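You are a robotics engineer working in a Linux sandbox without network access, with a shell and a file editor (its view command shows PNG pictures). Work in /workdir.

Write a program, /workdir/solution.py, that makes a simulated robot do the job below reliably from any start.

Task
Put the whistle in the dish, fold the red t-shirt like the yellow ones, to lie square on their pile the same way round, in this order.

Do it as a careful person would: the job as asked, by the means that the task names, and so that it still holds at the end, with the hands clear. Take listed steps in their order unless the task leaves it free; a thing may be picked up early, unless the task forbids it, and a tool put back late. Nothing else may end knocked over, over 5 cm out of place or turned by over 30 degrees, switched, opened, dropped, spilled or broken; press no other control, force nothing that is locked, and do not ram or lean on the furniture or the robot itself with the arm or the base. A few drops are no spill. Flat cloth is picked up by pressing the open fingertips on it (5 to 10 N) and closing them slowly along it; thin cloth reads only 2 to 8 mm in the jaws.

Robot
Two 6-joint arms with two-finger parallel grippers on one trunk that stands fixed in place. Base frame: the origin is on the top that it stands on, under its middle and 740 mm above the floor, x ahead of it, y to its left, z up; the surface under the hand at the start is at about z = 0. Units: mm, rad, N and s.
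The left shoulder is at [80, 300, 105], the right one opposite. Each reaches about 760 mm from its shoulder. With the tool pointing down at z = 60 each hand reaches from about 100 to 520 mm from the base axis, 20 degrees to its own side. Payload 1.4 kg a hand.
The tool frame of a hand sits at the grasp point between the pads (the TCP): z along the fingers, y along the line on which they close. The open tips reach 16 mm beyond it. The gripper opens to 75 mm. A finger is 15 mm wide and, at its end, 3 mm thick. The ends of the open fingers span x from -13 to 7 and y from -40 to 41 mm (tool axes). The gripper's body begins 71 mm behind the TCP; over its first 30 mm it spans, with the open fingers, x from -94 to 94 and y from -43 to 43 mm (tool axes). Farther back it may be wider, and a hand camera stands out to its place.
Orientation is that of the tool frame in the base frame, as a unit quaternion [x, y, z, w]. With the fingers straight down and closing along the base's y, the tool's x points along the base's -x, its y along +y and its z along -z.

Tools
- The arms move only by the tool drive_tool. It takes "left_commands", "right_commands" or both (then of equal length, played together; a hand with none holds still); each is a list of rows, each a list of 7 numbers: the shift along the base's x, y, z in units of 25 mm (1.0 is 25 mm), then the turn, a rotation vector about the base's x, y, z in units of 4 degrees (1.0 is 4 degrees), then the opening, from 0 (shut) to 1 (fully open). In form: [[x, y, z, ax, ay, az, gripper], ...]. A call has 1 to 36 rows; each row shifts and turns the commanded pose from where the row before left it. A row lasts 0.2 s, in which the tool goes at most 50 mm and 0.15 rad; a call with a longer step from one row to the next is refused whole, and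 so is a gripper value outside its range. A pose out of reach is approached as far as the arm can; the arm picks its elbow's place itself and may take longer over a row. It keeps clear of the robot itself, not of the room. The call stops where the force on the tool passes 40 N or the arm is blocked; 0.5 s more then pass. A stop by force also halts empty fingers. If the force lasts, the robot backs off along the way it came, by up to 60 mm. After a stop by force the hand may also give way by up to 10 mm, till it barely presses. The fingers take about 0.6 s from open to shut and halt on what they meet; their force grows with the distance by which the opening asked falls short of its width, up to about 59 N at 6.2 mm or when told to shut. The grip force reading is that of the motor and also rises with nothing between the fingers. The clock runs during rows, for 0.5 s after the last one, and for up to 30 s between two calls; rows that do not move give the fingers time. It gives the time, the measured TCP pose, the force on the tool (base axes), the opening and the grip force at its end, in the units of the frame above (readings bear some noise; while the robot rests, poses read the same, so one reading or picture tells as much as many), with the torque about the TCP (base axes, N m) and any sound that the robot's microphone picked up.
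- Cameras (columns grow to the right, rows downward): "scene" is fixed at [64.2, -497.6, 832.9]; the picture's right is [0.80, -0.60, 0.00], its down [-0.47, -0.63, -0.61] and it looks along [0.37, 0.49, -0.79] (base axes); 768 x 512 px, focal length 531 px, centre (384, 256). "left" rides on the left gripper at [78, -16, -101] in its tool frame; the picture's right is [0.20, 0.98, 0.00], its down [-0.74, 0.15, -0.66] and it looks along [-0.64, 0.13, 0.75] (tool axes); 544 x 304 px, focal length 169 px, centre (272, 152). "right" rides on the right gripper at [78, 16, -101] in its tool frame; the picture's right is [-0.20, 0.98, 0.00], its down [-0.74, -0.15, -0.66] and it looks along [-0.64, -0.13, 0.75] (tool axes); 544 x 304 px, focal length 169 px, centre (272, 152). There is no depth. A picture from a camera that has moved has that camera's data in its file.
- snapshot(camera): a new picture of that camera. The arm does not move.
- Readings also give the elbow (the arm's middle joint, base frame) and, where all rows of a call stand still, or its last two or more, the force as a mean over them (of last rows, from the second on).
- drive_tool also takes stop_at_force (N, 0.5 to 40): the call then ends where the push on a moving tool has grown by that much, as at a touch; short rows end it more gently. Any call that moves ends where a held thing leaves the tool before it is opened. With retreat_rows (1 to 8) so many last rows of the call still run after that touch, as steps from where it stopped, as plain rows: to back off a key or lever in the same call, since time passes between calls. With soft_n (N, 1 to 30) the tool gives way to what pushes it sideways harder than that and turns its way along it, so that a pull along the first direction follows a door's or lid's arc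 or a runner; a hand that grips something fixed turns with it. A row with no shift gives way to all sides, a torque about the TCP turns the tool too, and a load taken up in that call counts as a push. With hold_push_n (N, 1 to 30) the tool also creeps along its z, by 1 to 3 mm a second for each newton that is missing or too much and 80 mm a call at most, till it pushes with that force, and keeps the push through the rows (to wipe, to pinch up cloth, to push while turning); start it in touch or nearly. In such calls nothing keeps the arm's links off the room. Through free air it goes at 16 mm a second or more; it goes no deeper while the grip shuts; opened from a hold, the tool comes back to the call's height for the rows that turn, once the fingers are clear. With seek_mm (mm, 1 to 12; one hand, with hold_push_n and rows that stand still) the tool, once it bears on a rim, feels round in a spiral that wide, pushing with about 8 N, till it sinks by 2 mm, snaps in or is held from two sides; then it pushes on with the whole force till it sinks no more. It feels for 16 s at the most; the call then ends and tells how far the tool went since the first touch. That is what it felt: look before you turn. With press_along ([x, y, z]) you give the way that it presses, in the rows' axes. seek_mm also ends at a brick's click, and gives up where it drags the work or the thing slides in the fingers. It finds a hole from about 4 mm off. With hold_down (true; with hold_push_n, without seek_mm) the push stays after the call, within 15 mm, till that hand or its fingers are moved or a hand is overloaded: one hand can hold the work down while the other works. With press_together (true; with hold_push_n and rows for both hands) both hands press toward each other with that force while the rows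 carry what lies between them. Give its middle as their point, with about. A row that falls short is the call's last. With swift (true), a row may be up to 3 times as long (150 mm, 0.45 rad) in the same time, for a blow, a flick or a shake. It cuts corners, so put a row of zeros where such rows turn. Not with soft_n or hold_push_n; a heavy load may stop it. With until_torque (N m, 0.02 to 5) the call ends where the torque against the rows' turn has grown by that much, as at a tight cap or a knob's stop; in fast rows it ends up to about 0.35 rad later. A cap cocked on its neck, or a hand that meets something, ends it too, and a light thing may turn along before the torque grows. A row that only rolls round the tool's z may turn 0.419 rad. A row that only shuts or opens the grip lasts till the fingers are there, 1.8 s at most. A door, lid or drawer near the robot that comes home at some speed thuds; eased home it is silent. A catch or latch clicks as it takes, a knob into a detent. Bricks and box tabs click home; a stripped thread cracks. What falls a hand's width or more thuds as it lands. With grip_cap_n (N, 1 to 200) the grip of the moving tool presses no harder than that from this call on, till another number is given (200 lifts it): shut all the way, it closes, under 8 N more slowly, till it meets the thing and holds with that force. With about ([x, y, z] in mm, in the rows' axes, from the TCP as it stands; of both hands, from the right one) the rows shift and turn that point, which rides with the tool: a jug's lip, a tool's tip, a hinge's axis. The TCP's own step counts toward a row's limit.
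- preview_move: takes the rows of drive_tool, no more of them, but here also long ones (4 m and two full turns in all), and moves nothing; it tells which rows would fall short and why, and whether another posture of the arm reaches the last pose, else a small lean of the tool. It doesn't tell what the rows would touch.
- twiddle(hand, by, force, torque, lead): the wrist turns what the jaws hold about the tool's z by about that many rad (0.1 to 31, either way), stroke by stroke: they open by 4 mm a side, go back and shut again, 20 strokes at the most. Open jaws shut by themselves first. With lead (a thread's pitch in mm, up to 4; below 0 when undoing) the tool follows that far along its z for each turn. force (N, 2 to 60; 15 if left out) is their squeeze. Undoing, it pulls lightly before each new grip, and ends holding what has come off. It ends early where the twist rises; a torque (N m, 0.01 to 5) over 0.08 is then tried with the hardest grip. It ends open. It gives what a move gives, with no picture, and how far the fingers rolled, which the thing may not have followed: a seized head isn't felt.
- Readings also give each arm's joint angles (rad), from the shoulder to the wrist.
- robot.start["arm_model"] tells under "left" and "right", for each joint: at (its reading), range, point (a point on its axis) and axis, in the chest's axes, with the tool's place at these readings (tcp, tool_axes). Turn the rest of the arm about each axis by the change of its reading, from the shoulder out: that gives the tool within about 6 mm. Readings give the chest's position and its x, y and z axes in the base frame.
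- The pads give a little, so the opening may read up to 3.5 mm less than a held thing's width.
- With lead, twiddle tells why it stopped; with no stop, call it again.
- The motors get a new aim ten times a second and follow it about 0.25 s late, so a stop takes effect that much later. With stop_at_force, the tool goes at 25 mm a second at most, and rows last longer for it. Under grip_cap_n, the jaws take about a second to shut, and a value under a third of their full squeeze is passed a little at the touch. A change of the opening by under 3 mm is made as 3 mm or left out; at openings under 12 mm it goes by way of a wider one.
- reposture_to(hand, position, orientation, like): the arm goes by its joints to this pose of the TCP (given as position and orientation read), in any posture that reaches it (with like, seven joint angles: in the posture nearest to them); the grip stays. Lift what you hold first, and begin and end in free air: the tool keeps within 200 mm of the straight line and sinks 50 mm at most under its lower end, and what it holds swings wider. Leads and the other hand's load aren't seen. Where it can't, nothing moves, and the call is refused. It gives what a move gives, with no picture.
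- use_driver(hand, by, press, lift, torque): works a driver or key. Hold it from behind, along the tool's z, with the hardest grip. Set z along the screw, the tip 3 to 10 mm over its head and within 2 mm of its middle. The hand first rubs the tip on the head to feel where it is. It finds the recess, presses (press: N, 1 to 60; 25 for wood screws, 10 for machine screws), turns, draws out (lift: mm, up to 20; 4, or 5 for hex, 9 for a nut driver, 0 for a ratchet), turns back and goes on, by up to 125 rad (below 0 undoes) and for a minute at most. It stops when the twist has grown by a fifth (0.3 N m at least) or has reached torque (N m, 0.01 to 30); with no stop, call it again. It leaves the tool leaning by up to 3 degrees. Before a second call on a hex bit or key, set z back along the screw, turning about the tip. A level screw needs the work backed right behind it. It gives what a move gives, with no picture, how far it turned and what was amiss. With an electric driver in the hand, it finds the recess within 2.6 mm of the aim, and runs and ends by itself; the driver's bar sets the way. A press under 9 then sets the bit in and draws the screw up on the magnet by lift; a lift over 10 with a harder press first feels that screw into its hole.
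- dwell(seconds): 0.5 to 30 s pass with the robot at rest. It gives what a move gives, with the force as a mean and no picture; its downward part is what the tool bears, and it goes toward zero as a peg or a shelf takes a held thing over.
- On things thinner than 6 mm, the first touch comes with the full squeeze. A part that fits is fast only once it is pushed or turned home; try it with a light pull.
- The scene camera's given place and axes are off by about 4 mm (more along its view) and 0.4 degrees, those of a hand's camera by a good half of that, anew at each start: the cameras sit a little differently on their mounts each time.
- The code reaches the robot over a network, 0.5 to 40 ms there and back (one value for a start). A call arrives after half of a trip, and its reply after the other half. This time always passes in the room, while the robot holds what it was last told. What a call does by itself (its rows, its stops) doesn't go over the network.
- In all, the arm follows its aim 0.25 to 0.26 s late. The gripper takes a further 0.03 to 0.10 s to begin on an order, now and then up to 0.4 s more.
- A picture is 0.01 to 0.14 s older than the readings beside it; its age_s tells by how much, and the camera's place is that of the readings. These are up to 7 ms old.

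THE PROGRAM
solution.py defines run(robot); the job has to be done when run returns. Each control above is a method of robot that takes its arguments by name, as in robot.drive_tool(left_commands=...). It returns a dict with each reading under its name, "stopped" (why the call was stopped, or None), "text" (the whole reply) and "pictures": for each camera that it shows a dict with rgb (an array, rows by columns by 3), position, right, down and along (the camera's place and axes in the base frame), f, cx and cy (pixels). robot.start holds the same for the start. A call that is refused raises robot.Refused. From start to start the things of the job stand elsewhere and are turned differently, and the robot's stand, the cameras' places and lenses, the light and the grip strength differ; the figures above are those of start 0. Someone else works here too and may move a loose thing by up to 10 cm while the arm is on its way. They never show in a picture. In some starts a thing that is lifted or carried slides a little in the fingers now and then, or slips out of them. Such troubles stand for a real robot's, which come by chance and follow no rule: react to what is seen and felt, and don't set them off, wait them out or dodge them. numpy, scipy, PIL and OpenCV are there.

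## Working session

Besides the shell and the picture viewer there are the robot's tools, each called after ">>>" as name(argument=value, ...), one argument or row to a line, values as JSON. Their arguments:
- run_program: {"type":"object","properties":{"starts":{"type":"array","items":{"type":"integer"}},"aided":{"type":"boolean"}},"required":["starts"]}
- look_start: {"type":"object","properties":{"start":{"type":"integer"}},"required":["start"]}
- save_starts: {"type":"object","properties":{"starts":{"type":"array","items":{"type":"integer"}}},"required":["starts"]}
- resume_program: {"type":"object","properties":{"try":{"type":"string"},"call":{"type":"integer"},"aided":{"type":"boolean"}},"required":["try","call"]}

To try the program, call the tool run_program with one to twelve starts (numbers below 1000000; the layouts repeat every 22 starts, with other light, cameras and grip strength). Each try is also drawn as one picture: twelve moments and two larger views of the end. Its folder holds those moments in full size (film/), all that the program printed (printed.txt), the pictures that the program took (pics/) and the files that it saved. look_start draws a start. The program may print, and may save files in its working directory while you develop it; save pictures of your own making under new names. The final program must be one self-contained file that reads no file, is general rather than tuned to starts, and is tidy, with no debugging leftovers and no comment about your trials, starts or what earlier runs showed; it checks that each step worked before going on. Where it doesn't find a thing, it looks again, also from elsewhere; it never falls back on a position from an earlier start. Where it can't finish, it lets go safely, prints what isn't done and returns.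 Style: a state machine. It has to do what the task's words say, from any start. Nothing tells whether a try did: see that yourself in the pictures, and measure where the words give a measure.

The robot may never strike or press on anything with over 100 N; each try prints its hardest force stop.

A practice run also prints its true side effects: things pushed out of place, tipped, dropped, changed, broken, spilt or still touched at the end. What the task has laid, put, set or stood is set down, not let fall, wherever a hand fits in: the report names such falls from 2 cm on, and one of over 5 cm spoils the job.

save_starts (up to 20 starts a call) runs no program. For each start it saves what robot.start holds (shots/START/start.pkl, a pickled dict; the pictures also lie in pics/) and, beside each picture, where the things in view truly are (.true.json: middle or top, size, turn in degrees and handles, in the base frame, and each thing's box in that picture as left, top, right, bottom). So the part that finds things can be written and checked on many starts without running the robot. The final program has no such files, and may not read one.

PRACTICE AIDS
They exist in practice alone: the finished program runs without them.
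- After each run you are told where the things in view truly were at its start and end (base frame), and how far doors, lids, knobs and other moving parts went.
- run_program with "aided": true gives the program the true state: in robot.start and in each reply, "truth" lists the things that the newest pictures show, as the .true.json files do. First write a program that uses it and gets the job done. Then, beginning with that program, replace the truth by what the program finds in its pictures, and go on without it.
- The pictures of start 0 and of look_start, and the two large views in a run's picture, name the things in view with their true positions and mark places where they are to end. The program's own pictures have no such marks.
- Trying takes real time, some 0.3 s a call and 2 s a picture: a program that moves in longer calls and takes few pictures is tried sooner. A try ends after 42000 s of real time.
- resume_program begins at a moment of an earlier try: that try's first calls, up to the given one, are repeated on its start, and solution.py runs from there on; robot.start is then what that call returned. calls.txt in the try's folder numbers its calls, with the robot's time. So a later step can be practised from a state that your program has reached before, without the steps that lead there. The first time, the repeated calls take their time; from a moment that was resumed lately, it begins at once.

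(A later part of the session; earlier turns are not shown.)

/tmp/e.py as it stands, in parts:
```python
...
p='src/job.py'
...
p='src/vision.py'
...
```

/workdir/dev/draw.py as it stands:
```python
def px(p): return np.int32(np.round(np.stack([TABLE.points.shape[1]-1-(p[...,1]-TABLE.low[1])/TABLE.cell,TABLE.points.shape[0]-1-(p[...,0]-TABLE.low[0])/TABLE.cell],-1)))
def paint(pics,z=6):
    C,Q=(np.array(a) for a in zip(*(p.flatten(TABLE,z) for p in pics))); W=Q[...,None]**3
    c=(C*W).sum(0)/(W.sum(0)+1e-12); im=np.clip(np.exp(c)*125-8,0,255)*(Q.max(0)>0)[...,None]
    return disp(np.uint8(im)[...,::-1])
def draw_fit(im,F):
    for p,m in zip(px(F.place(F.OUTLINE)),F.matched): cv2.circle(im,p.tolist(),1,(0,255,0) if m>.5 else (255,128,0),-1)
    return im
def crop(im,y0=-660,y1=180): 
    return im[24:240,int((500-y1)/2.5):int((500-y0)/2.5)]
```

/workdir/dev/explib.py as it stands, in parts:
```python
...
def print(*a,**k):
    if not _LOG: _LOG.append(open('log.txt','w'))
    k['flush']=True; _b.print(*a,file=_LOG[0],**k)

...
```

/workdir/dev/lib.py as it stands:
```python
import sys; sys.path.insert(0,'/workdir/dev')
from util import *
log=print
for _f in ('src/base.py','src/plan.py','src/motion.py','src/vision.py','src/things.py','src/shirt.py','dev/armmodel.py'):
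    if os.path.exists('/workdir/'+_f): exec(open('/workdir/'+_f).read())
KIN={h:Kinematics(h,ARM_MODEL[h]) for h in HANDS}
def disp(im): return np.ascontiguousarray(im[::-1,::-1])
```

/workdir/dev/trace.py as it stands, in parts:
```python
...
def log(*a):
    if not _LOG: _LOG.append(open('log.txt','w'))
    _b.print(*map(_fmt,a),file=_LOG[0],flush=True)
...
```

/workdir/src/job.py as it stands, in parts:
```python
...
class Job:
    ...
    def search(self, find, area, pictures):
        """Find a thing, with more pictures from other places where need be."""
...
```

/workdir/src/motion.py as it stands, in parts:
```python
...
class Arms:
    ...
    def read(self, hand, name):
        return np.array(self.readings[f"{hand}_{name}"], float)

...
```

View /workdir/dev/m0.png

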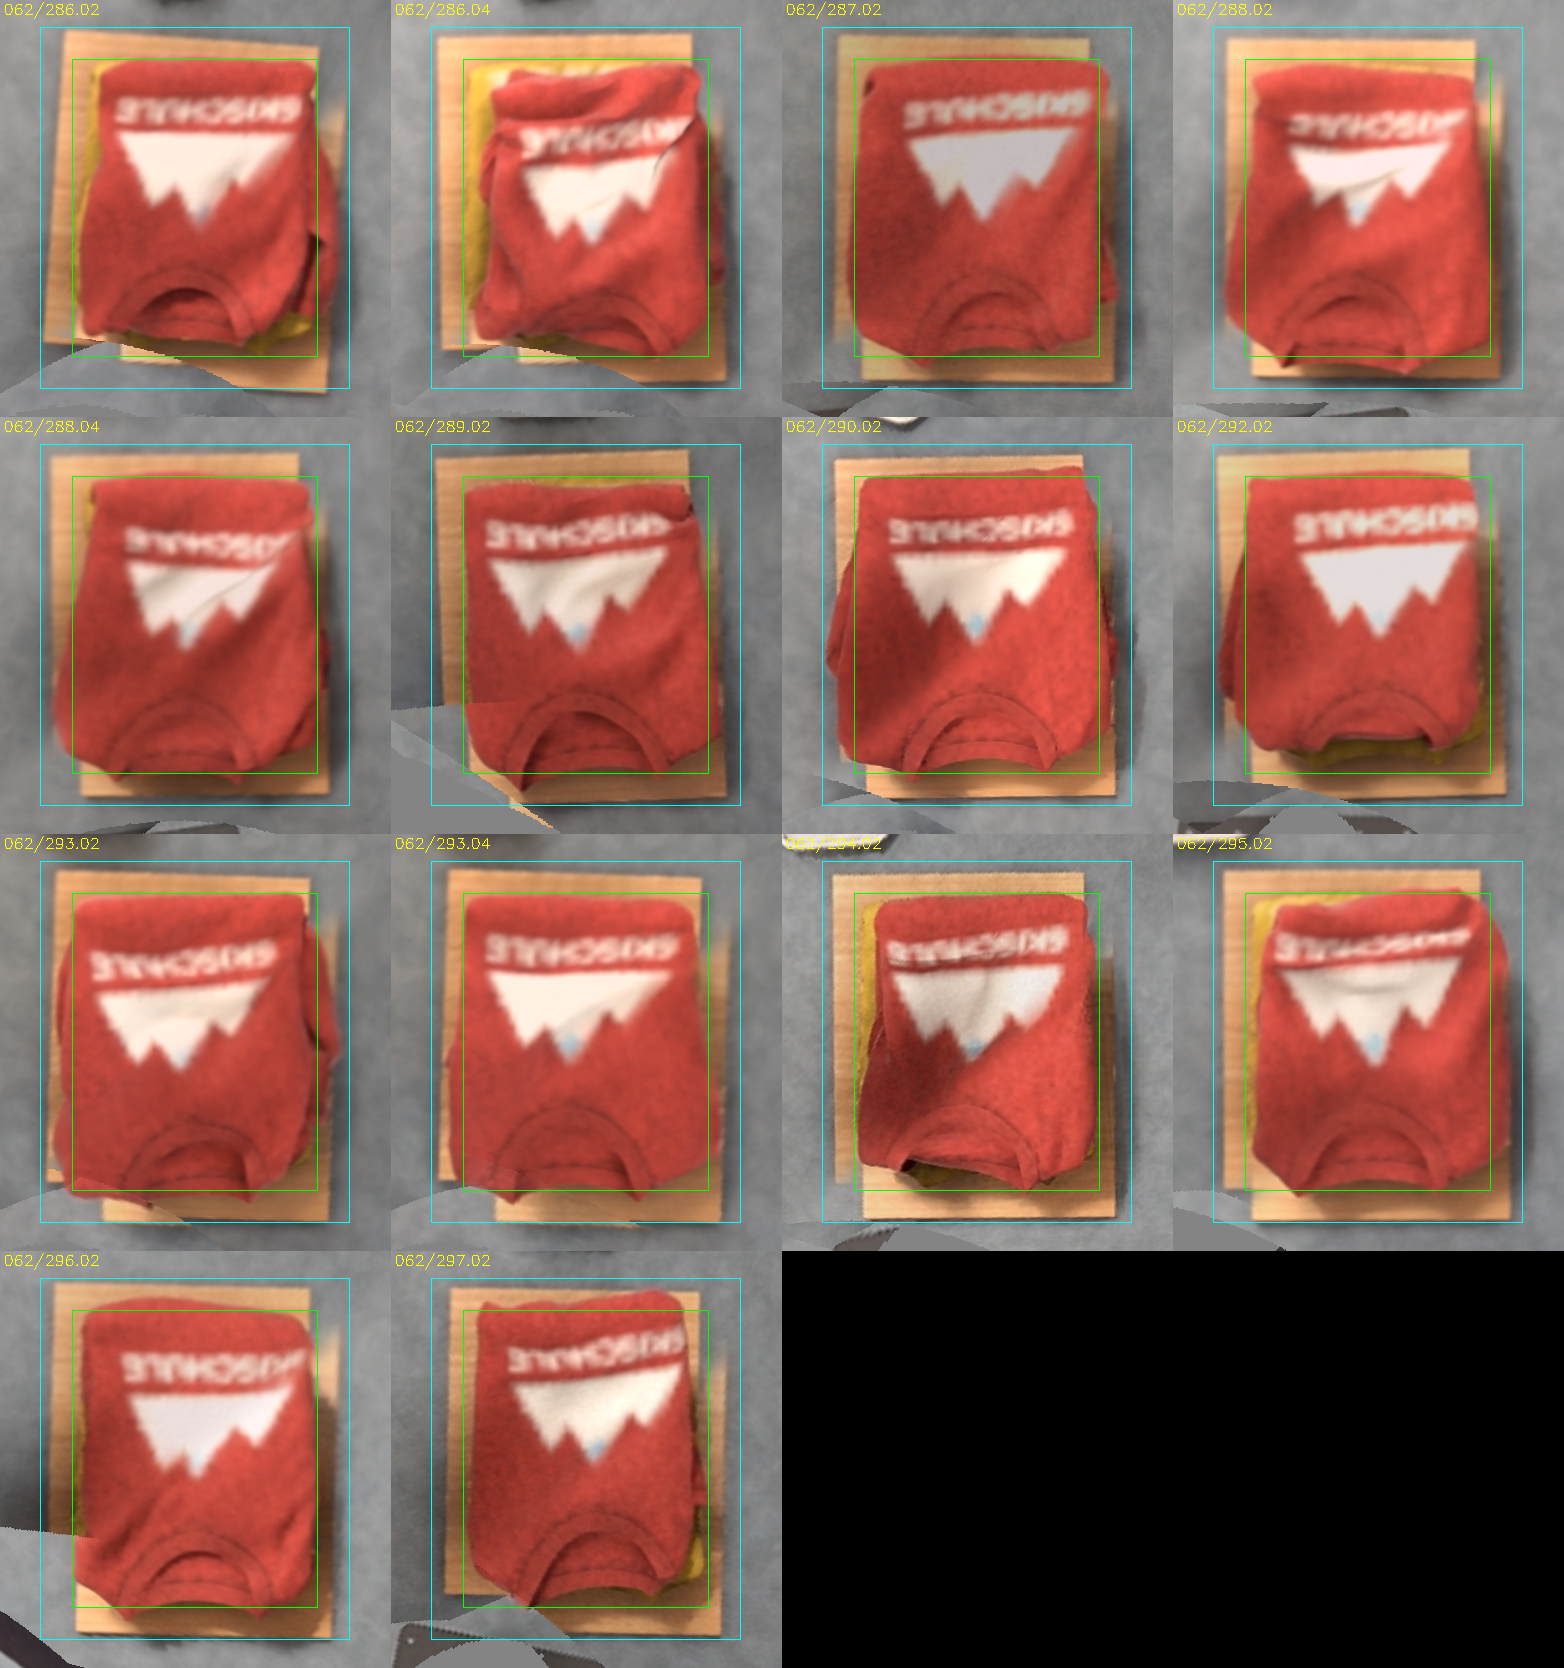

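```bash
cd /workdir; for s in 286 288 291; do echo == $s; grep -B9 "TROUBLE a hand is empty @turn_over" runs/062_start$s/log.txt | grep -v snap | cut -c1-260; done
```

```text
== 286
  higher 70 [right] [1,0.30]
[376] w4920 t504.9 | l [355, 60, 80] F[0, 0, 0] w48.8 g0 | r [223, 62, 90] F[-1, 1, 1] w49.1 g0 
  higher 0 [right] [1,0.30]
  aim left [-2,-2,2] [-2,-5,1] miss [-1,2,0]
  aim right [0,2,7] [-4,-0,4] miss [-1,-1,0]
[378] w4933 t506.9 | l [358, 54, 32] F[4, -1, 6] w48.8 g0 | r [222, 66, 25] F[-2, 0, 7] w49.1 g0 
[379] w4984 t510.3 | l [358, 37, 31] F[-3, 2, 3] w1.2 g59 | r [223, 67, 22] F[-2, 3, 4] w0.0 g46 
TROUBLE a hand is empty @turn_over>grasp>take>check_hold
--
  higher 70 [right] [1,1]
[395] w5113 t531.9 | l [349, 48, 83] F[0, 0, 1] w52.3 g0 | r [218, 47, 76] F[-1, -3, -1] w51.9 g0 
  higher 0 [right] [1,0.30]
  aim left [-1,-0,1] [-2,-5,1] miss [-1,2,0]
  aim right [0,2,7] [-4,-0,4] miss [-1,-1,0]
[397] w5123 t533.7 | l [353, 47, 34] F[2, 0, 6] w52.3 g0 | r [217, 56, 33] F[-1, 0, 1] w51.9 g0 
[398] w5172 t536.6 | l [356, 29, 31] F[-2, 2, 4] w2.0 g59 | r [228, 48, 23] F[-2, 1, 6] w0.0 g40 
TROUBLE a hand is empty @turn_over>grasp>take>check_hold
== 288
  higher 70 [right] [1,0.30]
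[408] w5821 t580.0 | l [336, 26, 96] F[3, -1, 1] w49.3 g0 | r [195, 40, 62] F[1, -2, -2] w48.8 g0 
  higher 0 [right] [1,0.30]
  aim left [-0,1,5] [2,0,3] miss [1,-2,0]
  aim right [-1,2,8] [-3,-2,0] miss [-14,-2,0]
[410] w5834 t581.9 | l [340, 24, 24] F[1, -1, 2] w49.1 g0 | r [184, 45, 34] F[0, 0, 0] w48.8 g0 
[411] w5884 t584.8 | l [342, 9, 21] F[-3, 2, 4] w3.5 g9 | r [188, 37, 23] F[-1, 4, 8] w0.0 g43 
TROUBLE a hand is empty @turn_over>grasp>take>check_hold
== 291
      l [363,94,162] z[0.10,-0.20,-1] y[0.30,0.90,-0.20] r [249,106,162] z[0.50,0.70,-0.60] y[0.10,0.60,0.80]
      l [360,37,170] z[0.10,-0.20,-1] y[0.40,0.90,-0.10] r [246,49,170] z[0.40,0.70,-0.50] y[0.20,0.50,0.80]
      l [357,-22,163] z[0.30,-0.20,-0.90] y[0.50,0.90,-0] r [241,-8,163] z[0.40,0.70,-0.60] y[0.30,0.50,0.80]
      l [354,-75,142] z[0.30,-0.20,-0.90] y[0.50,0.80,-0] r [236,-60,142] z[0.40,0.70,-0.60] y[0.40,0.50,0.80]
      l [352,-118,109] z[0.30,-0.30,-0.90] y[0.60,0.80,-0.10] r [233,-101,109] z[0.40,0.70,-0.60] y[0.50,0.40,0.80]
      l [350,-145,67] z[0.30,-0.30,-0.90] y[0.60,0.80,-0] r [231,-126,67] z[0.30,0.70,-0.70] y[0.60,0.40,0.70]
      l [349,-157,20] z[0.30,-0.30,-0.90] y[0.60,0.80,-0] r [231,-138,20] z[0.30,0.70,-0.70] y[0.60,0.40,0.70]
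[135] w1431 t177.3 | l [357, -2, 108] F[-2, 0, -1] w3.4 g6 | r [226, -13, 110] F[1, 3, 0] w0.3 g58 
[136] w1487 t180.1 | l [374, 190, 126] F[0, 0, 0] w3.4 g6 | r [240, 192, 111] F[1, 2, 0] w0.1 g58 
TROUBLE a hand is empty @turn_over>lift>check_hold
--
  higher 70 [right] [1,0.30]
[319] w3940 t450.5 | l [343, 46, 97] F[0, 0, 0] w49.2 g0 | r [223, 44, 91] F[-1, -2, 0] w48.8 g0  stops so far: 2
  higher 0 [right] [1,0.30]
  aim left [-1,0,-2] [0,-1,-4] miss [0,0,0]
  aim right [1,0,-3] [4,1,-2] miss [-1,-4,0]
[321] w3951 t452.4 | l [345, 34, 23] F[3, 1, 6] w49.2 g0 | r [228, 41, 23] F[0, 2, 1] w48.8 g0  stops so far: 2
[322] w4002 t455.3 | l [346, 15, 21] F[-1, 2, 5] w2.9 g58 | r [232, 31, 19] F[-1, 3, 5] w0.0 g42  stops so far: 2
TROUBLE a hand is empty @turn_over>grasp>take>check_hold
--
  higher 70 [right] [1,1]
[343] w4057 t477.0 | l [342, 32, 80] F[-2, 0, -1] w51.9 g0 | r [219, 32, 69] F[0, 0, -1] w52.0 g0  stops so far: 2
  higher 0 [right] [1,0.30]
  aim left [-1,0,-2] [-0,-1,-3] miss [0,0,0]
  aim right [1,0,-3] [4,1,-2] miss [-4,-4,0]
[345] w4061 t478.9 | l [341, 26, 28] F[-1, 1, 1] w51.9 g0 | r [221, 34, 32] F[0, 1, 0] w52.0 g0  stops so far: 2
[346] w4099 t481.8 | l [343, 5, 21] F[-2, 2, 4] w3.0 g58 | r [226, 23, 18] F[-1, 2, 5] w0.0 g40  stops so far: 2
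TROUBLE a hand is empty @turn_over>grasp>take>check_hold
--
  higher 70 [right] [1,0.30]
[368] w4160 t504.0 | l [343, 18, 93] F[1, 0, 2] w55.0 g0 | r [219, 38, 82] F[1, 0, 0] w55.0 g0  stops so far: 2
  higher 0 [right] [1,0.30]
  aim left [-0,0,-1] [0,-1,-3] miss [0,0,0]
  aim right [1,1,-3] [4,1,-2] miss [-14,-2,0]
[370] w4172 t505.8 | l [340, 14, 24] F[2, 1, 5] w55.0 g0 | r [214, 38, 26] F[0, 0, 0] w55.0 g0  stops so far: 2
[371] w4218 t508.8 | l [344, -8, 22] F[-2, 1, 5] w3.4 g46 | r [223, 25, 18] F[-2, 2, 5] w0.0 g40  stops so far: 2
TROUBLE a hand is empty @turn_over>grasp>take>check_hold
```

```bash
cd /workdir; grep -n "STATE\|TROUBLE" runs/062_start291/log.txt | sed -n 14,30p | cut -c1-250; cat dev/looks.py; cat src/plan.py
```

```text
125:STATE inspect
133:STATE fold_second_side
171:STATE inspect
179:STATE fold_in_half
223:TROUBLE a hand is empty @turn_over>lift>check_hold
226:STATE inspect
234:STATE fold_in_half
247:TROUBLE a hand fell short of its goal @turn_over>grasp>hover_and_look>hover>travel>play
251:STATE inspect
259:STATE fold_in_half
266:TROUBLE stopped in row 6 (left hand): the arm was blocked (arm near the other arm); the commanded pose is now the measured one @turn_over>grasp>hover_and_look>hover>travel>play
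269:STATE inspect
275:STATE drag_out
285:STATE inspect
291:STATE drag_out
301:STATE inspect
308:STATE lay
"""looks.py run/start:look ...: top views of those looks"""
import sys,pickle,cv2,os,numpy as np
exec(open('/workdir/dev/lib.py').read()); exec(open('/workdir/dev/draw.py').read())
ims=[]; S=float(os.environ.get('SC',2))
for a in sys.argv[1:]:
    r,rest=a.split('/'); s,ks=rest.split(':')
    for k in ks.split(','):
        D=pickle.load(open(f'/workdir/runs/{r}_start{s}/look_{int(k):02d}.pkl','rb'))
        im=D['im'][16:190,100:350][::-1,::-1,::-1]; im=cv2.resize(im,None,fx=S,fy=S,interpolation=cv2.INTER_CUBIC)
        g=np.float32(im); im=np.uint8(np.clip(g*1.1+1.2*(g-cv2.GaussianBlur(g,(0,0),6)),0,255))
        cv2.putText(im,f'{r}/{s}:{k} {D["history"][-1:]}',(3,14),0,.5,(0,255,255),1); ims.append(im)
montage(ims,int(os.environ.get('COLS',3)),'/workdir/dev/m0.png')


class Stuck(Exception):
    """A step could not be planned or did not work."""


class Pose(namedtuple("Pose", "position axes grip")):
    @classmethod
    def from_tip(cls, tip, axes, grip):
        return cls(tip - TIP_MM * axes[..., 2], axes, grip)

    @property
    def tip(self):
        return self.position + TIP_MM * self.axes[..., 2]


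Shortlist = namedtuple("Shortlist", "index costs joints balls")
Grasp = namedtuple("Grasp", "pose follow azimuth bearing")


def flip_roll(run_bearing, direction):
    """How far a hand has to roll to follow an edge that it has taken when that is turned over in this direction."""
    return 2 * wrap(bearing(direction) - run_bearing)


class Block(namedtuple("Block", "centre yaw half top")):
    """An upright box on the table; half holds half of its length, which runs along yaw, and of its width."""

    def local(self, points):
        return (points - self.centre) @ turn(self.yaw * UP)

    def holds(self, points, margin=0.0):
        return (np.abs(self.local(points)[..., :2]) < self.half + margin).all(axis=-1)

    def corners(self):
        return self.centre + np.array([(1, 1, 0), (-1, 1, 0), (-1, -1, 0), (1, -1, 0)]) * vec(*self.half, 0) @ turn(-self.yaw * UP)


class Spot(namedtuple("Spot", "point bearing play run tilts lean", defaults=(0 * X,))):
    """Where to take cloth. One fingertip runs along the table to the point, in the direction of the
    bearing (give or take play), while the other one stands on the cloth. The tool takes one of the tilts,
    the first if it can, so that the running finger stays down however thick the cloth is. Across the run,
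    the fingers should point along lean, by as many radians as it is long."""

    @classmethod
    def pinch(cls, point, bearing=0.0, play=np.pi):
        return cls(point, bearing, play, 17.0, (0.0,))

    @classmethod
    def edge(cls, point, bearing, play=0.5, tilt=0.0):
        return cls(point, bearing, play, 39.0, (tilt, tilt / 2, 0.0) if tilt else (0.0,))


class Planner:
    """Picks tool orientations that are in reach and keep the arms clear of the room and of each other."""

    RADII = Kinematics.RADII
    TILTS = np.concatenate([np.zeros((1, 3))] + [
        np.radians(size) * heading(np.linspace(0, 2 * np.pi, min(3 + size // 2, 24), endpoint=False))
        for size in range(7, 100, 7)])
    TURNS = (turn(TILTS)[:, None] @ turn(np.outer((0, -0.4, 0.4), UP))).reshape(-1, 3, 3)
    TURN_COSTS = (norm(TILTS)[:, None] ** 2 + vec(0, 0.12, 0.12)).ravel()
    NUDGES = 0.06 * (np.indices((3,) * 6).reshape(6, -1).T - 1)
    LEAST_RADIUS = ((120, 200, 280, 480), (92, 117, 141, 200))
    TRUNK = [Block(vec(0, 0, 0), 0.0, vec(25, 25), 900.0), Block(vec(0, 0, 0), 0.0, vec(45, 45), 130.0)]

    def __init__(self, model):
        self.kin = {h: Kinematics(h, model[h]) for h in HANDS}
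        self.body = self.TRUNK + [Block(kin.base, 0.0, vec(38, 102), 68.0) for kin in self.kin.values()]
        self.blocks = []
        self.errors = dict.fromkeys(HANDS, 0)

    def balls(self, hand, joints):
        return self.kin[hand].balls(joints) + self.errors[hand]

    def clearance(self, balls):
        """Least distance of an arm, fingers aside, from the table, the blocks and its own base."""
        centres, radii = balls[..., 6:-2, :], self.RADII[6:-2]
        distances = [centres[..., 2]]
        for block in self.body + self.blocks:
            distances.append(norm(np.maximum(np.abs(block.local(centres)) - vec(*block.half, block.top), 0)))
        return np.minimum((np.min(distances, axis=0) - radii).min(axis=-1),
                          gap(balls[..., 13:, :], self.RADII[13:], balls[..., :6, :], self.RADII[:6]))

    def crowding(self, balls, other_balls, room=50):
        """A cost for the two arms coming close."""
        distance = gap(balls[..., 2:, :], self.RADII[2:], other_balls[..., 2:, :], self.RADII[2:])
        return np.maximum(room - distance, 0) / 16

    def risk(self, rows):
        """The worst cost for closeness along rows of poses of both hands; over 3 means a touch."""
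        balls = [self.balls(h, kin.inverse(*(np.array([row[h][k] for row in rows]) for k in (0, 1)))[0])
                 for h, kin in self.kin.items()]
        return max(self.crowding(*balls).max(), *((12 - self.clearance(b).min()) / 8 for b in balls), 0)

    def parting(self, joints):
        """Small steps of both arms' joints that lead up and apart, until there is plenty of room."""
        for _ in range(8):
            if not self.crowding(*(self.balls(h, q) for h, q in joints.items()), 120):
                return
            for hand, kin in self.kin.items():
                tried = np.clip(joints[hand] + self.NUDGES, kin.low + 0.03, kin.high - 0.03)
                balls = self.balls(hand, tried)
                costs = (self.crowding(balls, self.balls(other(hand), joints[other(hand)]), 150) + norm(self.NUDGES)
                         + np.maximum(25 - self.clearance(balls), 0) / 5 + np.maximum(120 - balls[:, -1, 2], 0) / 20)
                joints[hand] = tried[costs.argmin()]
            yield dict(joints)

    def shortlist(self, hand, positions, axes, costs, count=180):
        """The cheapest of the candidate poses that suit one arm alone."""
        kin = self.kin[hand]
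        joints, margin = kin.inverse(positions, axes)
        index = np.flatnonzero(margin > 0.05)
        if len(index) == 0:
            raise Stuck("a place is out of reach")
        index = index[np.argsort(costs[index])][:3 * count]
        balls = self.balls(hand, joints[index])
        costs = costs[index] + np.maximum(18 - self.clearance(balls), 0) / 10
        order = np.argsort(costs)[:count]
        return Shortlist(index[order], costs[order], joints[index[order]], balls[order])

    def pair(self, lists):
        """The cheapest entry of each hand's shortlist such that the arms stay apart, and the cost."""
        if len(lists) == 1:
            return {h: found.index[0] for h, found in lists.items()}, min(f.costs[0] for f in lists.values())
        left, right = lists["left"], lists["right"]
        best = (np.inf, 0, 0)
        for i, cost in enumerate(left.costs):
            if cost + right.costs[0] >= best[0]:
                break
            costs = cost + right.costs + self.crowding(right.balls, left.balls[i])
            best = min(best, (costs.min(), i, costs.argmin()))
        return {"left": left.index[best[1]], "right": right.index[best[2]]}, best[0]

    def grasps(self, spots, goals, swing=0.0, over=None):
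        """How each hand takes its spot, and the cost. On the hands' way to their goals the cloth is to
        swing round the vertical by so much and, if over gives a direction, to be turned over."""
        lists, found = {}, {}
        for hand, spot in spots.items():
            kin = self.kin[hand]
            tilt, lean, off, flip = (a.ravel() for a in np.meshgrid(
                spot.tilts, np.radians(np.linspace(-30, 45, 11)), np.linspace(-1, 1, 7) * min(spot.play, 1.35),
                (-np.pi / 2, np.pi / 2)))
            own = kin.azimuth(spot.point)
            ahead, azimuth = heading(spot.bearing + off), own + wrap(spot.bearing + off + flip - own)
            last = azimuth + swing + (0 if over is None else flip_roll(spot.bearing + off, over))
            axes = turn(np.cross(ahead, UP) * tilt[:, None]) @ tool_frame(azimuth, lean)
            grip = max(0.45, (spot.run + 2) / OPEN_MM)
            to_lead = axes[:, :, 1] * np.sign(flip)[:, None] * (grip * OPEN_MM / 2 + 1)
            positions = spot.point + 4 * UP - spot.run * ahead - TIP_MM * axes[:, :, 2] - to_lead
            joints, margin = kin.inverse(positions, axes)
            costs = (1.8 * (spot.tilts[0] - tilt) + 2 * (lean - heading(azimuth) @ spot.lean) ** 2
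                     + 0.2 * np.abs(off) / spot.play + 0.05 * (azimuth - own) ** 2
                     + np.clip(np.abs(last - kin.azimuth(goals[hand])) - 1.7, 0, 1.5)
                     + 2.0 * (over is not None) * (np.abs(azimuth - own) > 2.05)
                     + np.maximum(12 - self.clearance(self.balls(hand, joints)), 0) / 10
                     + 9.0 * (margin < 0.05) + (kin.inverse(positions + 45 * UP, axes)[1] < 0.03))
            follow = (spot.run * ahead + to_lead) * vec(1, 1, 0)
            lists[hand] = self.shortlist(hand, positions + follow, axes, costs)
            found[hand] = (positions, axes, grip, follow, azimuth, spot.bearing + off)
        picks, cost = self.pair(lists)
        result = {}
        for hand, k in picks.items():
            positions, axes, grip, *rest = found[hand]
            result[hand] = Grasp(Pose(positions[k], axes[k], grip), *(values[k] for values in rest))
        return result, cost

    def corrected(self, hand, grasp, shift, twist):
        """A grasp shifted, and turned by as much of a rotation vector as the arm can reach."""
        position = grasp.pose.position + shift
        for share in (1, 0.7, 0.4, 0):
            axes = turn(share * twist) @ grasp.pose.axes
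            if all(self.kin[hand].inverse(position + step, axes)[1] > 0 for step in (20 * UP, grasp.follow)):
                break
        return grasp._replace(pose=Pose(position, axes, grasp.pose.grip))

    def astride(self, hand, point, yaw, now, like=None):
        """Tool axes that close across the yaw at a point, the same way round as now if that will do:
        as upright as can be, or leaning like the given ones."""
        flip, lean, tilt = (a.ravel() for a in np.meshgrid((0, np.pi), np.radians(np.arange(-40, 41, 4)),
                                                           np.radians(np.arange(-28, 29, 4))))
        axes = turn(heading(yaw) * tilt[:, None]) @ tool_frame(yaw + flip, lean)
        costs = norm((axes[:, 2] - (-UP if like is None else like[2])) * vec(1, 3, 0))
        costs += 2.0 * (self.kin[hand].inverse(point + 40 * UP, axes)[1] < 0.05) + 0.15 * (axes[:, :, 1] @ now[:, 1] < 0)
        return axes[self.shortlist(hand, point, axes, costs).index[0]]

    def within_reach(self, hand, tip, room=0):
        """A place for the fingertips, shifted along x as far as the arm needs."""
        x, y, z = tip - self.kin[hand].base
        near, far = (np.interp(z, *self.LEAST_RADIUS) + room) ** 2 - y * y, 710 ** 2 - y * y - (z - 105) ** 2
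        return tip + X * (np.clip(x, np.sqrt(max(near, 0)), np.sqrt(max(far, 100 ** 2))) - x)

    def easy(self, hand, position, azimuth, tip=0):
        """Fingers down and tipped by a rotation vector, leaning outward the more the higher they are."""
        own = self.kin[hand].azimuth(position)
        lean = np.interp(position[2], (140, 470), (0, 1.25)) * heading(own - np.pi / 2)
        room = norm((position - self.kin[hand].base)[:2]) - np.interp(position[2], *self.LEAST_RADIUS)
        roll = np.interp(room, (0, 30), (0.95, 1.9))
        return turn(lean + tip) @ tool_frame(own + np.clip(azimuth - own, -roll, roll))

    def track(self, start, stops, hinges=None):
        """Poses with the fingertips at the stops and near their axes, with small steps of the joints between.
        For each stop, hinges may give a direction in the tool and the one in the room that it should keep to."""
        def turned(pose, turns):
            return Pose.from_tip(pose.tip, turns @ pose.axes, pose.grip)

        def costs(hand, k):
            if hinges is None:
                return self.TURN_COSTS
            own, wanted = hinges[k][hand]
            return 0.4 * self.TURN_COSTS + 4 * norm(self.TURNS @ stops[k][hand].axes @ own - wanted) ** 2

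        chosen, tracks = {}, {}
        lists = {h: [self.shortlist(h, *turned(stop[h], self.TURNS)[:2], costs(h, k)) for k, stop in enumerate(stops)]
                 for h in start}
        for hand in list(start) * len(start):
            joints, totals, links = self.kin[hand].inverse(*start[hand][:2])[0][None], np.zeros(1), []
            balls, others = [self.balls(hand, joints)] + [found.balls for found in lists[hand]], tracks.get(other(hand))
            for k, found in enumerate(lists[hand]):
                strides = ((found.joints[:, None] - joints) ** 2).sum(axis=-1)
                steps = totals + 1.5 * strides + 4 * np.minimum(strides, 1) ** 2
                links.append(steps.argmin(axis=1))
                totals, joints = steps.min(axis=1) + found.costs, found.joints
                if others:
                    totals += np.maximum(self.crowding(found.balls, others[k + 1]),
                                         self.crowding((found.balls + balls[k][links[k]]) / 2, (others[k + 1] + others[k]) / 2))
            picks = [totals.argmin()]
            for link in links[::-1]:
                picks.insert(0, link[picks[0]])
            chosen[hand], tracks[hand] = picks[1:], [b[pick] for b, pick in zip(balls, picks)]
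        return [{h: turned(stop[h], self.TURNS[lists[h][k].index[chosen[h][k]]]) for h in start} for k, stop in enumerate(stops)]
```

```bash
cd /workdir; sed -n 179,275p runs/062_start291/log.txt | cut -c1-230 | grep -v "^      l"; python3 dev/looks.py 062/286:17,18,19 062/288:21,22,23 062/291:5,6,7,17,18,19
```

```text
STATE fold_in_half
[117] w1320 t160.1 | l [336, -155, 85] F[1, 0, 1] w22.9 g0 | r [226, -161, 78] F[0, 0, 0] w22.6 g0 
[118] snap 50 left 
[119] snap 51 right 
[120] w1322 t161.2 | l [348, -152, 133] F[-2, 2, -1] w22.9 g0 | r [223, -155, 132] F[-1, 0, -1] w22.6 g0 
[121] snap 52 right 
  higher 70 [right] [1,1]
[122] w1323 t162.3 | l [348, -150, 99] F[0, -1, 2] w22.9 g0 | r [227, -156, 82] F[0, 0, 0] w22.6 g0 
[123] snap 53 right 
  higher 0 [right] [1,1]
  rehearse [[-1.09,1.86,-0],[-0.55,-7.79,0]]
[124] w1326 t165.0 | l [393, 203, 453] F[0, 0, 0] w22.9 g0 
[125] w1328 t166.9 | r [227, 58, 81] F[0, 1, 0] w48.8 g0 
[126] w1330 t168.7 | l [345, 57, 70] F[0, 1, -1] w48.9 g0 
[127] snap 54 left 
[128] snap 55 right 
[129] w1332 t169.8 | l [351, 52, 150] F[-2, 0, -2] w48.9 g0 | r [220, 54, 146] F[0, 2, 1] w48.8 g0 
[130] snap 56 right 
  higher 70 [right] [1,0.30]
[131] w1333 t170.6 | l [349, 51, 80] F[-1, 0, 0] w48.9 g0 | r [220, 53, 81] F[0, -2, -1] w48.8 g0 
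[132] snap 57 right 
  higher 0 [right] [1,1]
  aim left [-2,-2,-4] [-0,-1,-3] miss [0,0,0]
  aim right [5,-1,-3] [4,1,-2] miss [1,-2,0]
[133] w1341 t172.6 | l [350, 49, 38] F[0, 0, 1] w48.9 g0 | r [228, 54, 25] F[-1, 0, 1] w48.8 g0 
[134] w1392 t175.5 | l [353, 30, 20] F[-1, 2, 5] w3.4 g7 | r [236, 46, 18] F[-2, 3, 5] w1.1 g58 
turn [[350,26,0],[238,29,0]] {left:[334,-333,20] right:[216,-324,20]} [14.35,179,0] 1.37 0.64
[135] w1431 t177.3 | l [357, -2, 108] F[-2, 0, -1] w3.4 g6 | r [226, -13, 110] F[1, 3, 0] w0.3 g58 
[136] w1487 t180.1 | l [374, 190, 126] F[0, 0, 0] w3.4 g6 | r [240, 192, 111] F[1, 2, 0] w0.1 g58 
TROUBLE a hand is empty @turn_over>lift>check_hold
[137] w1508 t182.2 | l [372, 199, 207] F[0, 0, 0] w33.4 g0 | r [216, 177, 176] F[1, 0, -2] w34.2 g0 
[138] w1509 t183.5 | l [381, 240, 208] F[1, 0, 0] w33.4 g0 | r [197, 140, 134] F[0, 1, 0] w34.2 g0 
STATE inspect
[139] w1511 t186.4 | l [392, 200, 463] F[0, 0, 0] w22.3 g0 | r [257, -553, 378] F[0, -2, 2] w22.2 g0 
[140] snap 58 scene {own_corners:[[314,207,56],[336,195,74],[228,-75,20],[369,-64,13]] neck:[307,-184,2] lies_open:0.43 top_z:79}
[141] snap 59 left 
[142] snap 60 right 
LOOK 7 call 142 [second side] hem right 0.05 area 62981 print 0 hidden 0.00 trust [1,1,1]
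squared <302,11 84d 400x164> [8.45,5.86] 0.94
squared <302,11 84d 400x164> [8.45,5.86] 0.94
STATE fold_in_half
[143] w1517 t190.3 | l [340, -128, 83] F[0, -1, 2] w22.3 g0 | r [230, -127, 74] F[0, -1, 1] w22.2 g0 
[144] snap 61 left 
[145] snap 62 right 
[146] w1519 t191.4 | l [350, -136, 138] F[1, -4, 1] w22.3 g0 | r [231, -131, 139] F[1, 0, 0] w22.2 g0 
[147] snap 63 right 
  higher 70 [right] [1,1]
[148] w1521 t192.3 | l [352, -136, 101] F[0, 1, 0] w22.3 g0 | r [232, -132, 82] F[0, 1, 1] w22.2 g0 
[149] snap 64 right 
  higher 0 [right] [1,1]
  rehearse [[-0.33,1.72,-0],[-0.66,-5.59,0]]
[150] w1528 t194.3 | l [352, 179, 77] F[0, 0, 1] w52.5 g0 
[151] w1561 t196.1 | r [330, 109, 161] F[1, -6, 0] w51.9 g0  right hand out of reach, approached as far as the arm can: row 6 (row 6: the arm would meet the other arm; short by 21.0 mm and 0.087 rad)
TROUBLE a hand fell short of its goal @turn_over>grasp>hover_and_look>hover>travel>play
[152] w1576 t196.8 | l [346, 184, 75] F[-1, 0, 1] w34.2 g0 stopped in row 1 (left hand): the arm was blocked (hand on the other arm); the commanded pose is now the measured one stops so far: 1 stopped in row 1 (left hand): the arm
[153] w1609 t198.7 | l [341, 187, 154] F[0, 0, 0] w34.2 g0  stops so far: 1
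[154] w1611 t200.4 | l [292, 265, 154] F[0, 0, 0] w34.2 g0 | r [383, -10, 208] F[1, 1, 0] w52.2 g0  stops so far: 1
STATE inspect
[155] w1613 t202.9 | l [383, 196, 469] F[-2, -2, -1] w22.2 g0 | r [251, -559, 350] F[0, 1, 0] w22.2 g0  stops so far: 1
[156] snap 65 scene {own_corners:[[314,206,57],[334,196,63],[228,-75,20],[369,-64,13]] neck:[307,-184,2] lies_open:0.43 top_z:72}
[157] snap 66 left 
[158] snap 67 right 
LOOK 8 call 158 [second side] hem right 0.04 area 63006 print 0 hidden 0.00 trust [1,1,1]
squared <302,11 84d 401x164> [9.73,5.59] 0.94
squared <302,11 84d 401x164> [9.73,5.59] 0.94
STATE fold_in_half
[159] w1619 t207.1 | l [348, -135, 82] F[-2, 2, 0] w22.2 g0 | r [230, -127, 76] F[-1, -1, 0] w22.2 g0  stops so far: 1
[160] snap 68 left 
[161] snap 69 right 
  rehearse [[-0.19,1.57,-0],[-0.34,-3.96,0]]
[162] w1627 t209.2 | l [360, 181, 77] F[0, -2, 2] w55.2 g0  stops so far: 1
[163] w1659 t210.8 | r [337, 59, 158] F[1, 0, 1] w55.2 g0 stopped in row 6 (left hand): the arm was blocked (arm near the other arm); the commanded pose is now the measured one right hand out of reach, approached as far as the arm
TROUBLE stopped in row 6 (left hand): the arm was blocked (arm near the other arm); the commanded pose is now the measured one @turn_over>grasp>hover_and_look>hover>travel>play
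[164] w1702 t213.5 | l [348, 182, 154] F[1, 0, -1] w33.3 g0  stops so far: 2
[165] w1703 t214.7 | l [318, 246, 161] F[0, 0, 0] w33.3 g0 | r [355, -15, 129] F[0, 0, 1] w55.2 g0  stops so far: 2
STATE inspect
[166] w1706 t217.1 | l [386, 199, 475] F[-1, -1, -3] w22.3 g0 | r [251, -558, 364] F[2, 1, -2] w22.2 g0  stops so far: 2
[167] snap 70 scene {own_corners:[[315,205,56],[338,190,60],[228,-75,20],[369,-64,13]] neck:[307,-184,2] lies_open:0.42 top_z:72}
[168] snap 71 left 
[169] snap 72 right 
LOOK 9 call 169 [second side] hem right 0.01 area 63200 print 0 hidden 0.00 trust [1,1,1]
STATE drag_out
```

View /workdir/dev/m0.png

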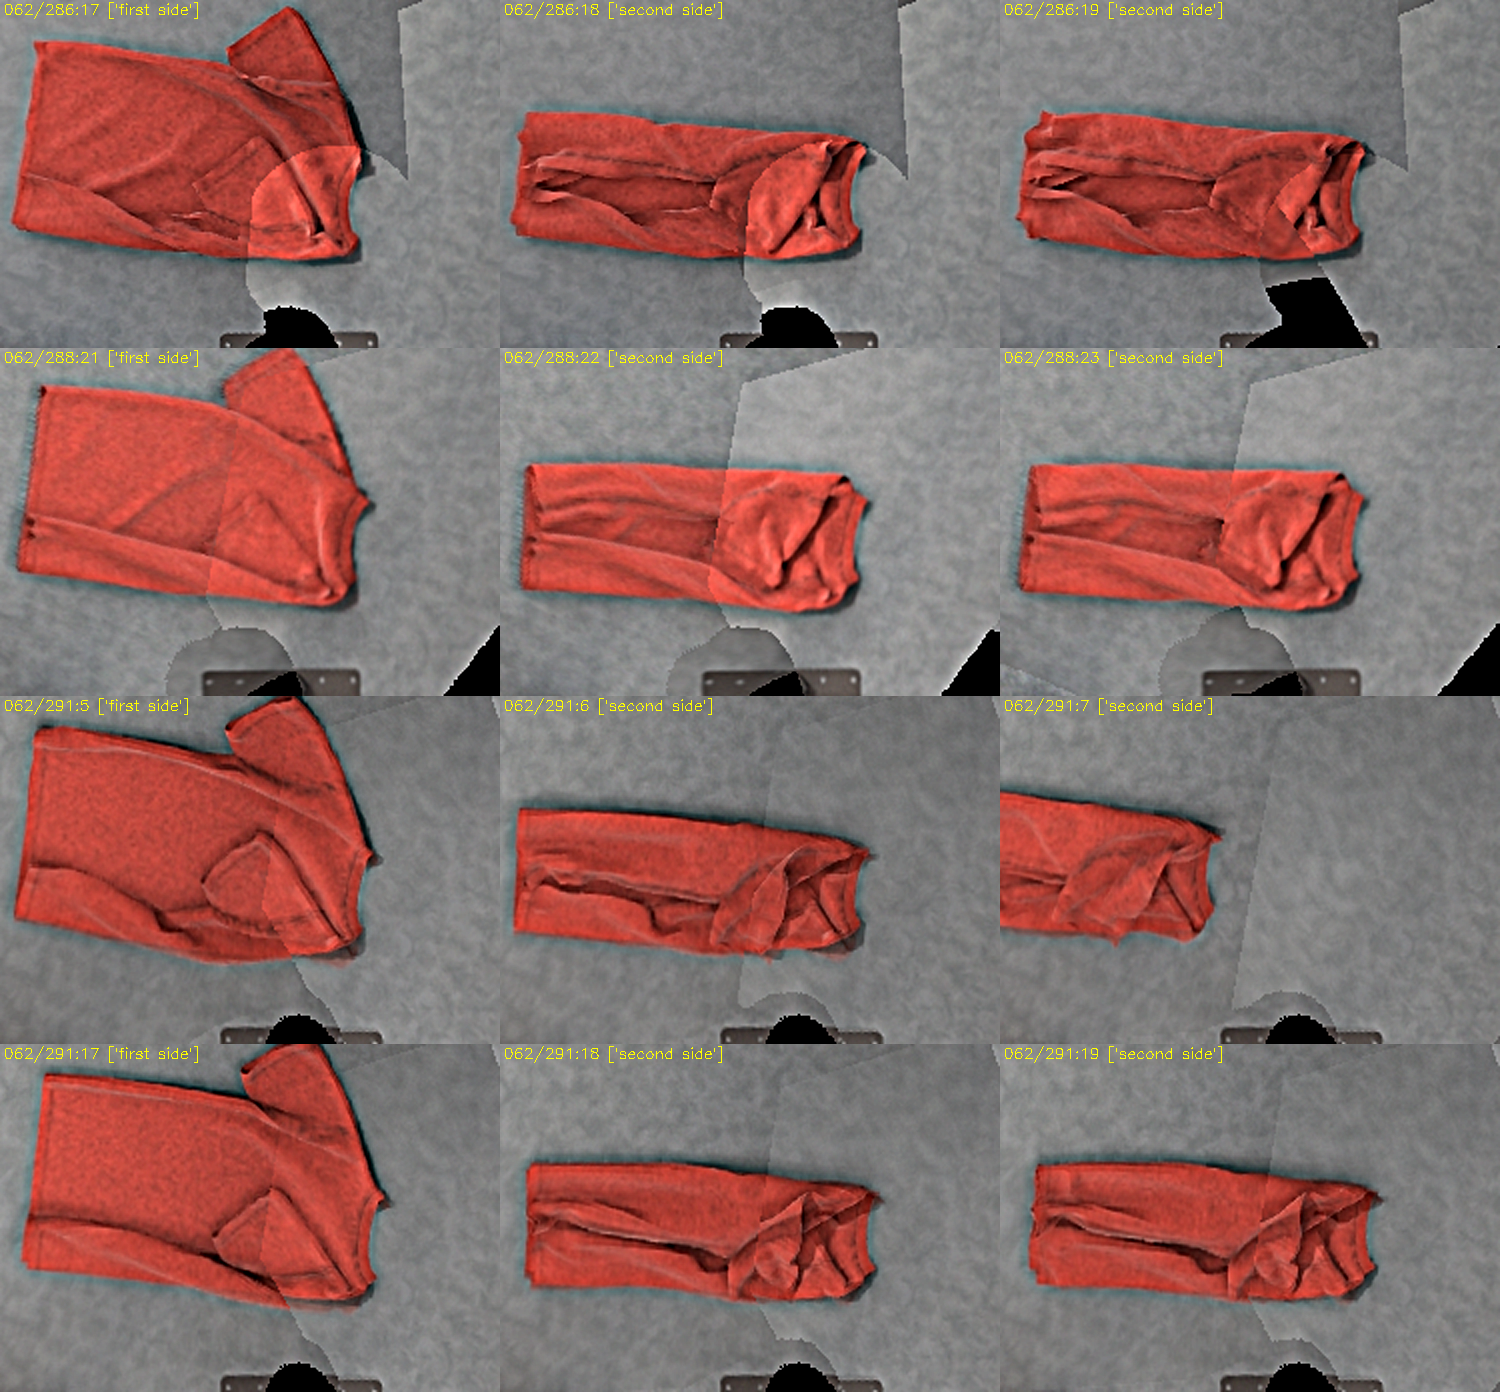

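```bash
cd /workdir; cat > dev/hemg.py <<'E'
import re,glob,sys,numpy as np
rows=[]
for r in sys.argv[1:]:
  for d in sorted(glob.glob(f'runs/{r}_start*')):
    L=open(d+'/log.txt').read().split('\n')
    for i,l in enumerate(L):
        if l=='STATE fold_in_half':
            j=i+1
            while j<len(L) and not L[j].startswith('STATE'): j+=1
            B=L[i:j]
            k=[n for n,x in enumerate(B) if x.startswith('  aim right')]
            if not k: continue
            k=k[0]
            def P(x): return {h:(np.array(eval(p)),float(w)) for h,p,w in re.findall(r'\| (\w) (\[[^\]]*\]) F\[[^\]]*\] w([\d.]+)',x)}
            hov=P([x for x in B[:k] if '| r' in x][-1]); a=P(B[k+1]); b=P(B[k+2])
            sq=[x for x in L[i-4:i] if x.startswith('squared')][-1]
            cx,cy,yaw,ln,wd=map(float,re.search(r'<(-?\d+),(-?\d+) (-?\d+)d (\d+)x(\d+)',sq).groups())
            al=np.array([np.cos(np.radians(yaw)),np.sin(np.radians(yaw))]); sd=np.array([al[1],-al[0]])
            reh=eval([x for x in B if 'rehearse' in x][0].split('rehearse')[1])
            out=f'{d[5:]:14s}'
            for n,h in enumerate('lr'):
                e=np.array(reh[n][:2]); f=lambda p:(ln/2-(p[:2]+e-(cx,cy))@al, wd/2-abs((p[:2]+e-(cx,cy))@sd))
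                out+=f' | {h} down {f(a[h][0])[0]:4.0f} z{a[h][0][2]:3d} end {f(b[h][0])[0]:4.0f} side {f(b[h][0])[1]:3.0f} z{b[h][0][2]:3d} w{b[h][1]:4.1f}'
            ws=[P(x)['r'][1] for x in B[k+3:] if '| r' in x and '| l' in x][:3]
            print(out,ws,B[k].split('right')[1],f'y{cy+ln/2:.0f}')
E
python3 dev/hemg.py 059 060 061 062
```

```text
Traceback (most recent call last):
  File "/workdir/dev/hemg.py", line 19, in <module>
    reh=eval([x for x in B if 'rehearse' in x][0].split('rehearse')[1])
  File "<string>", line 1
    left 1 [-0.75,-21,0]
         ^
SyntaxError: invalid syntax
```

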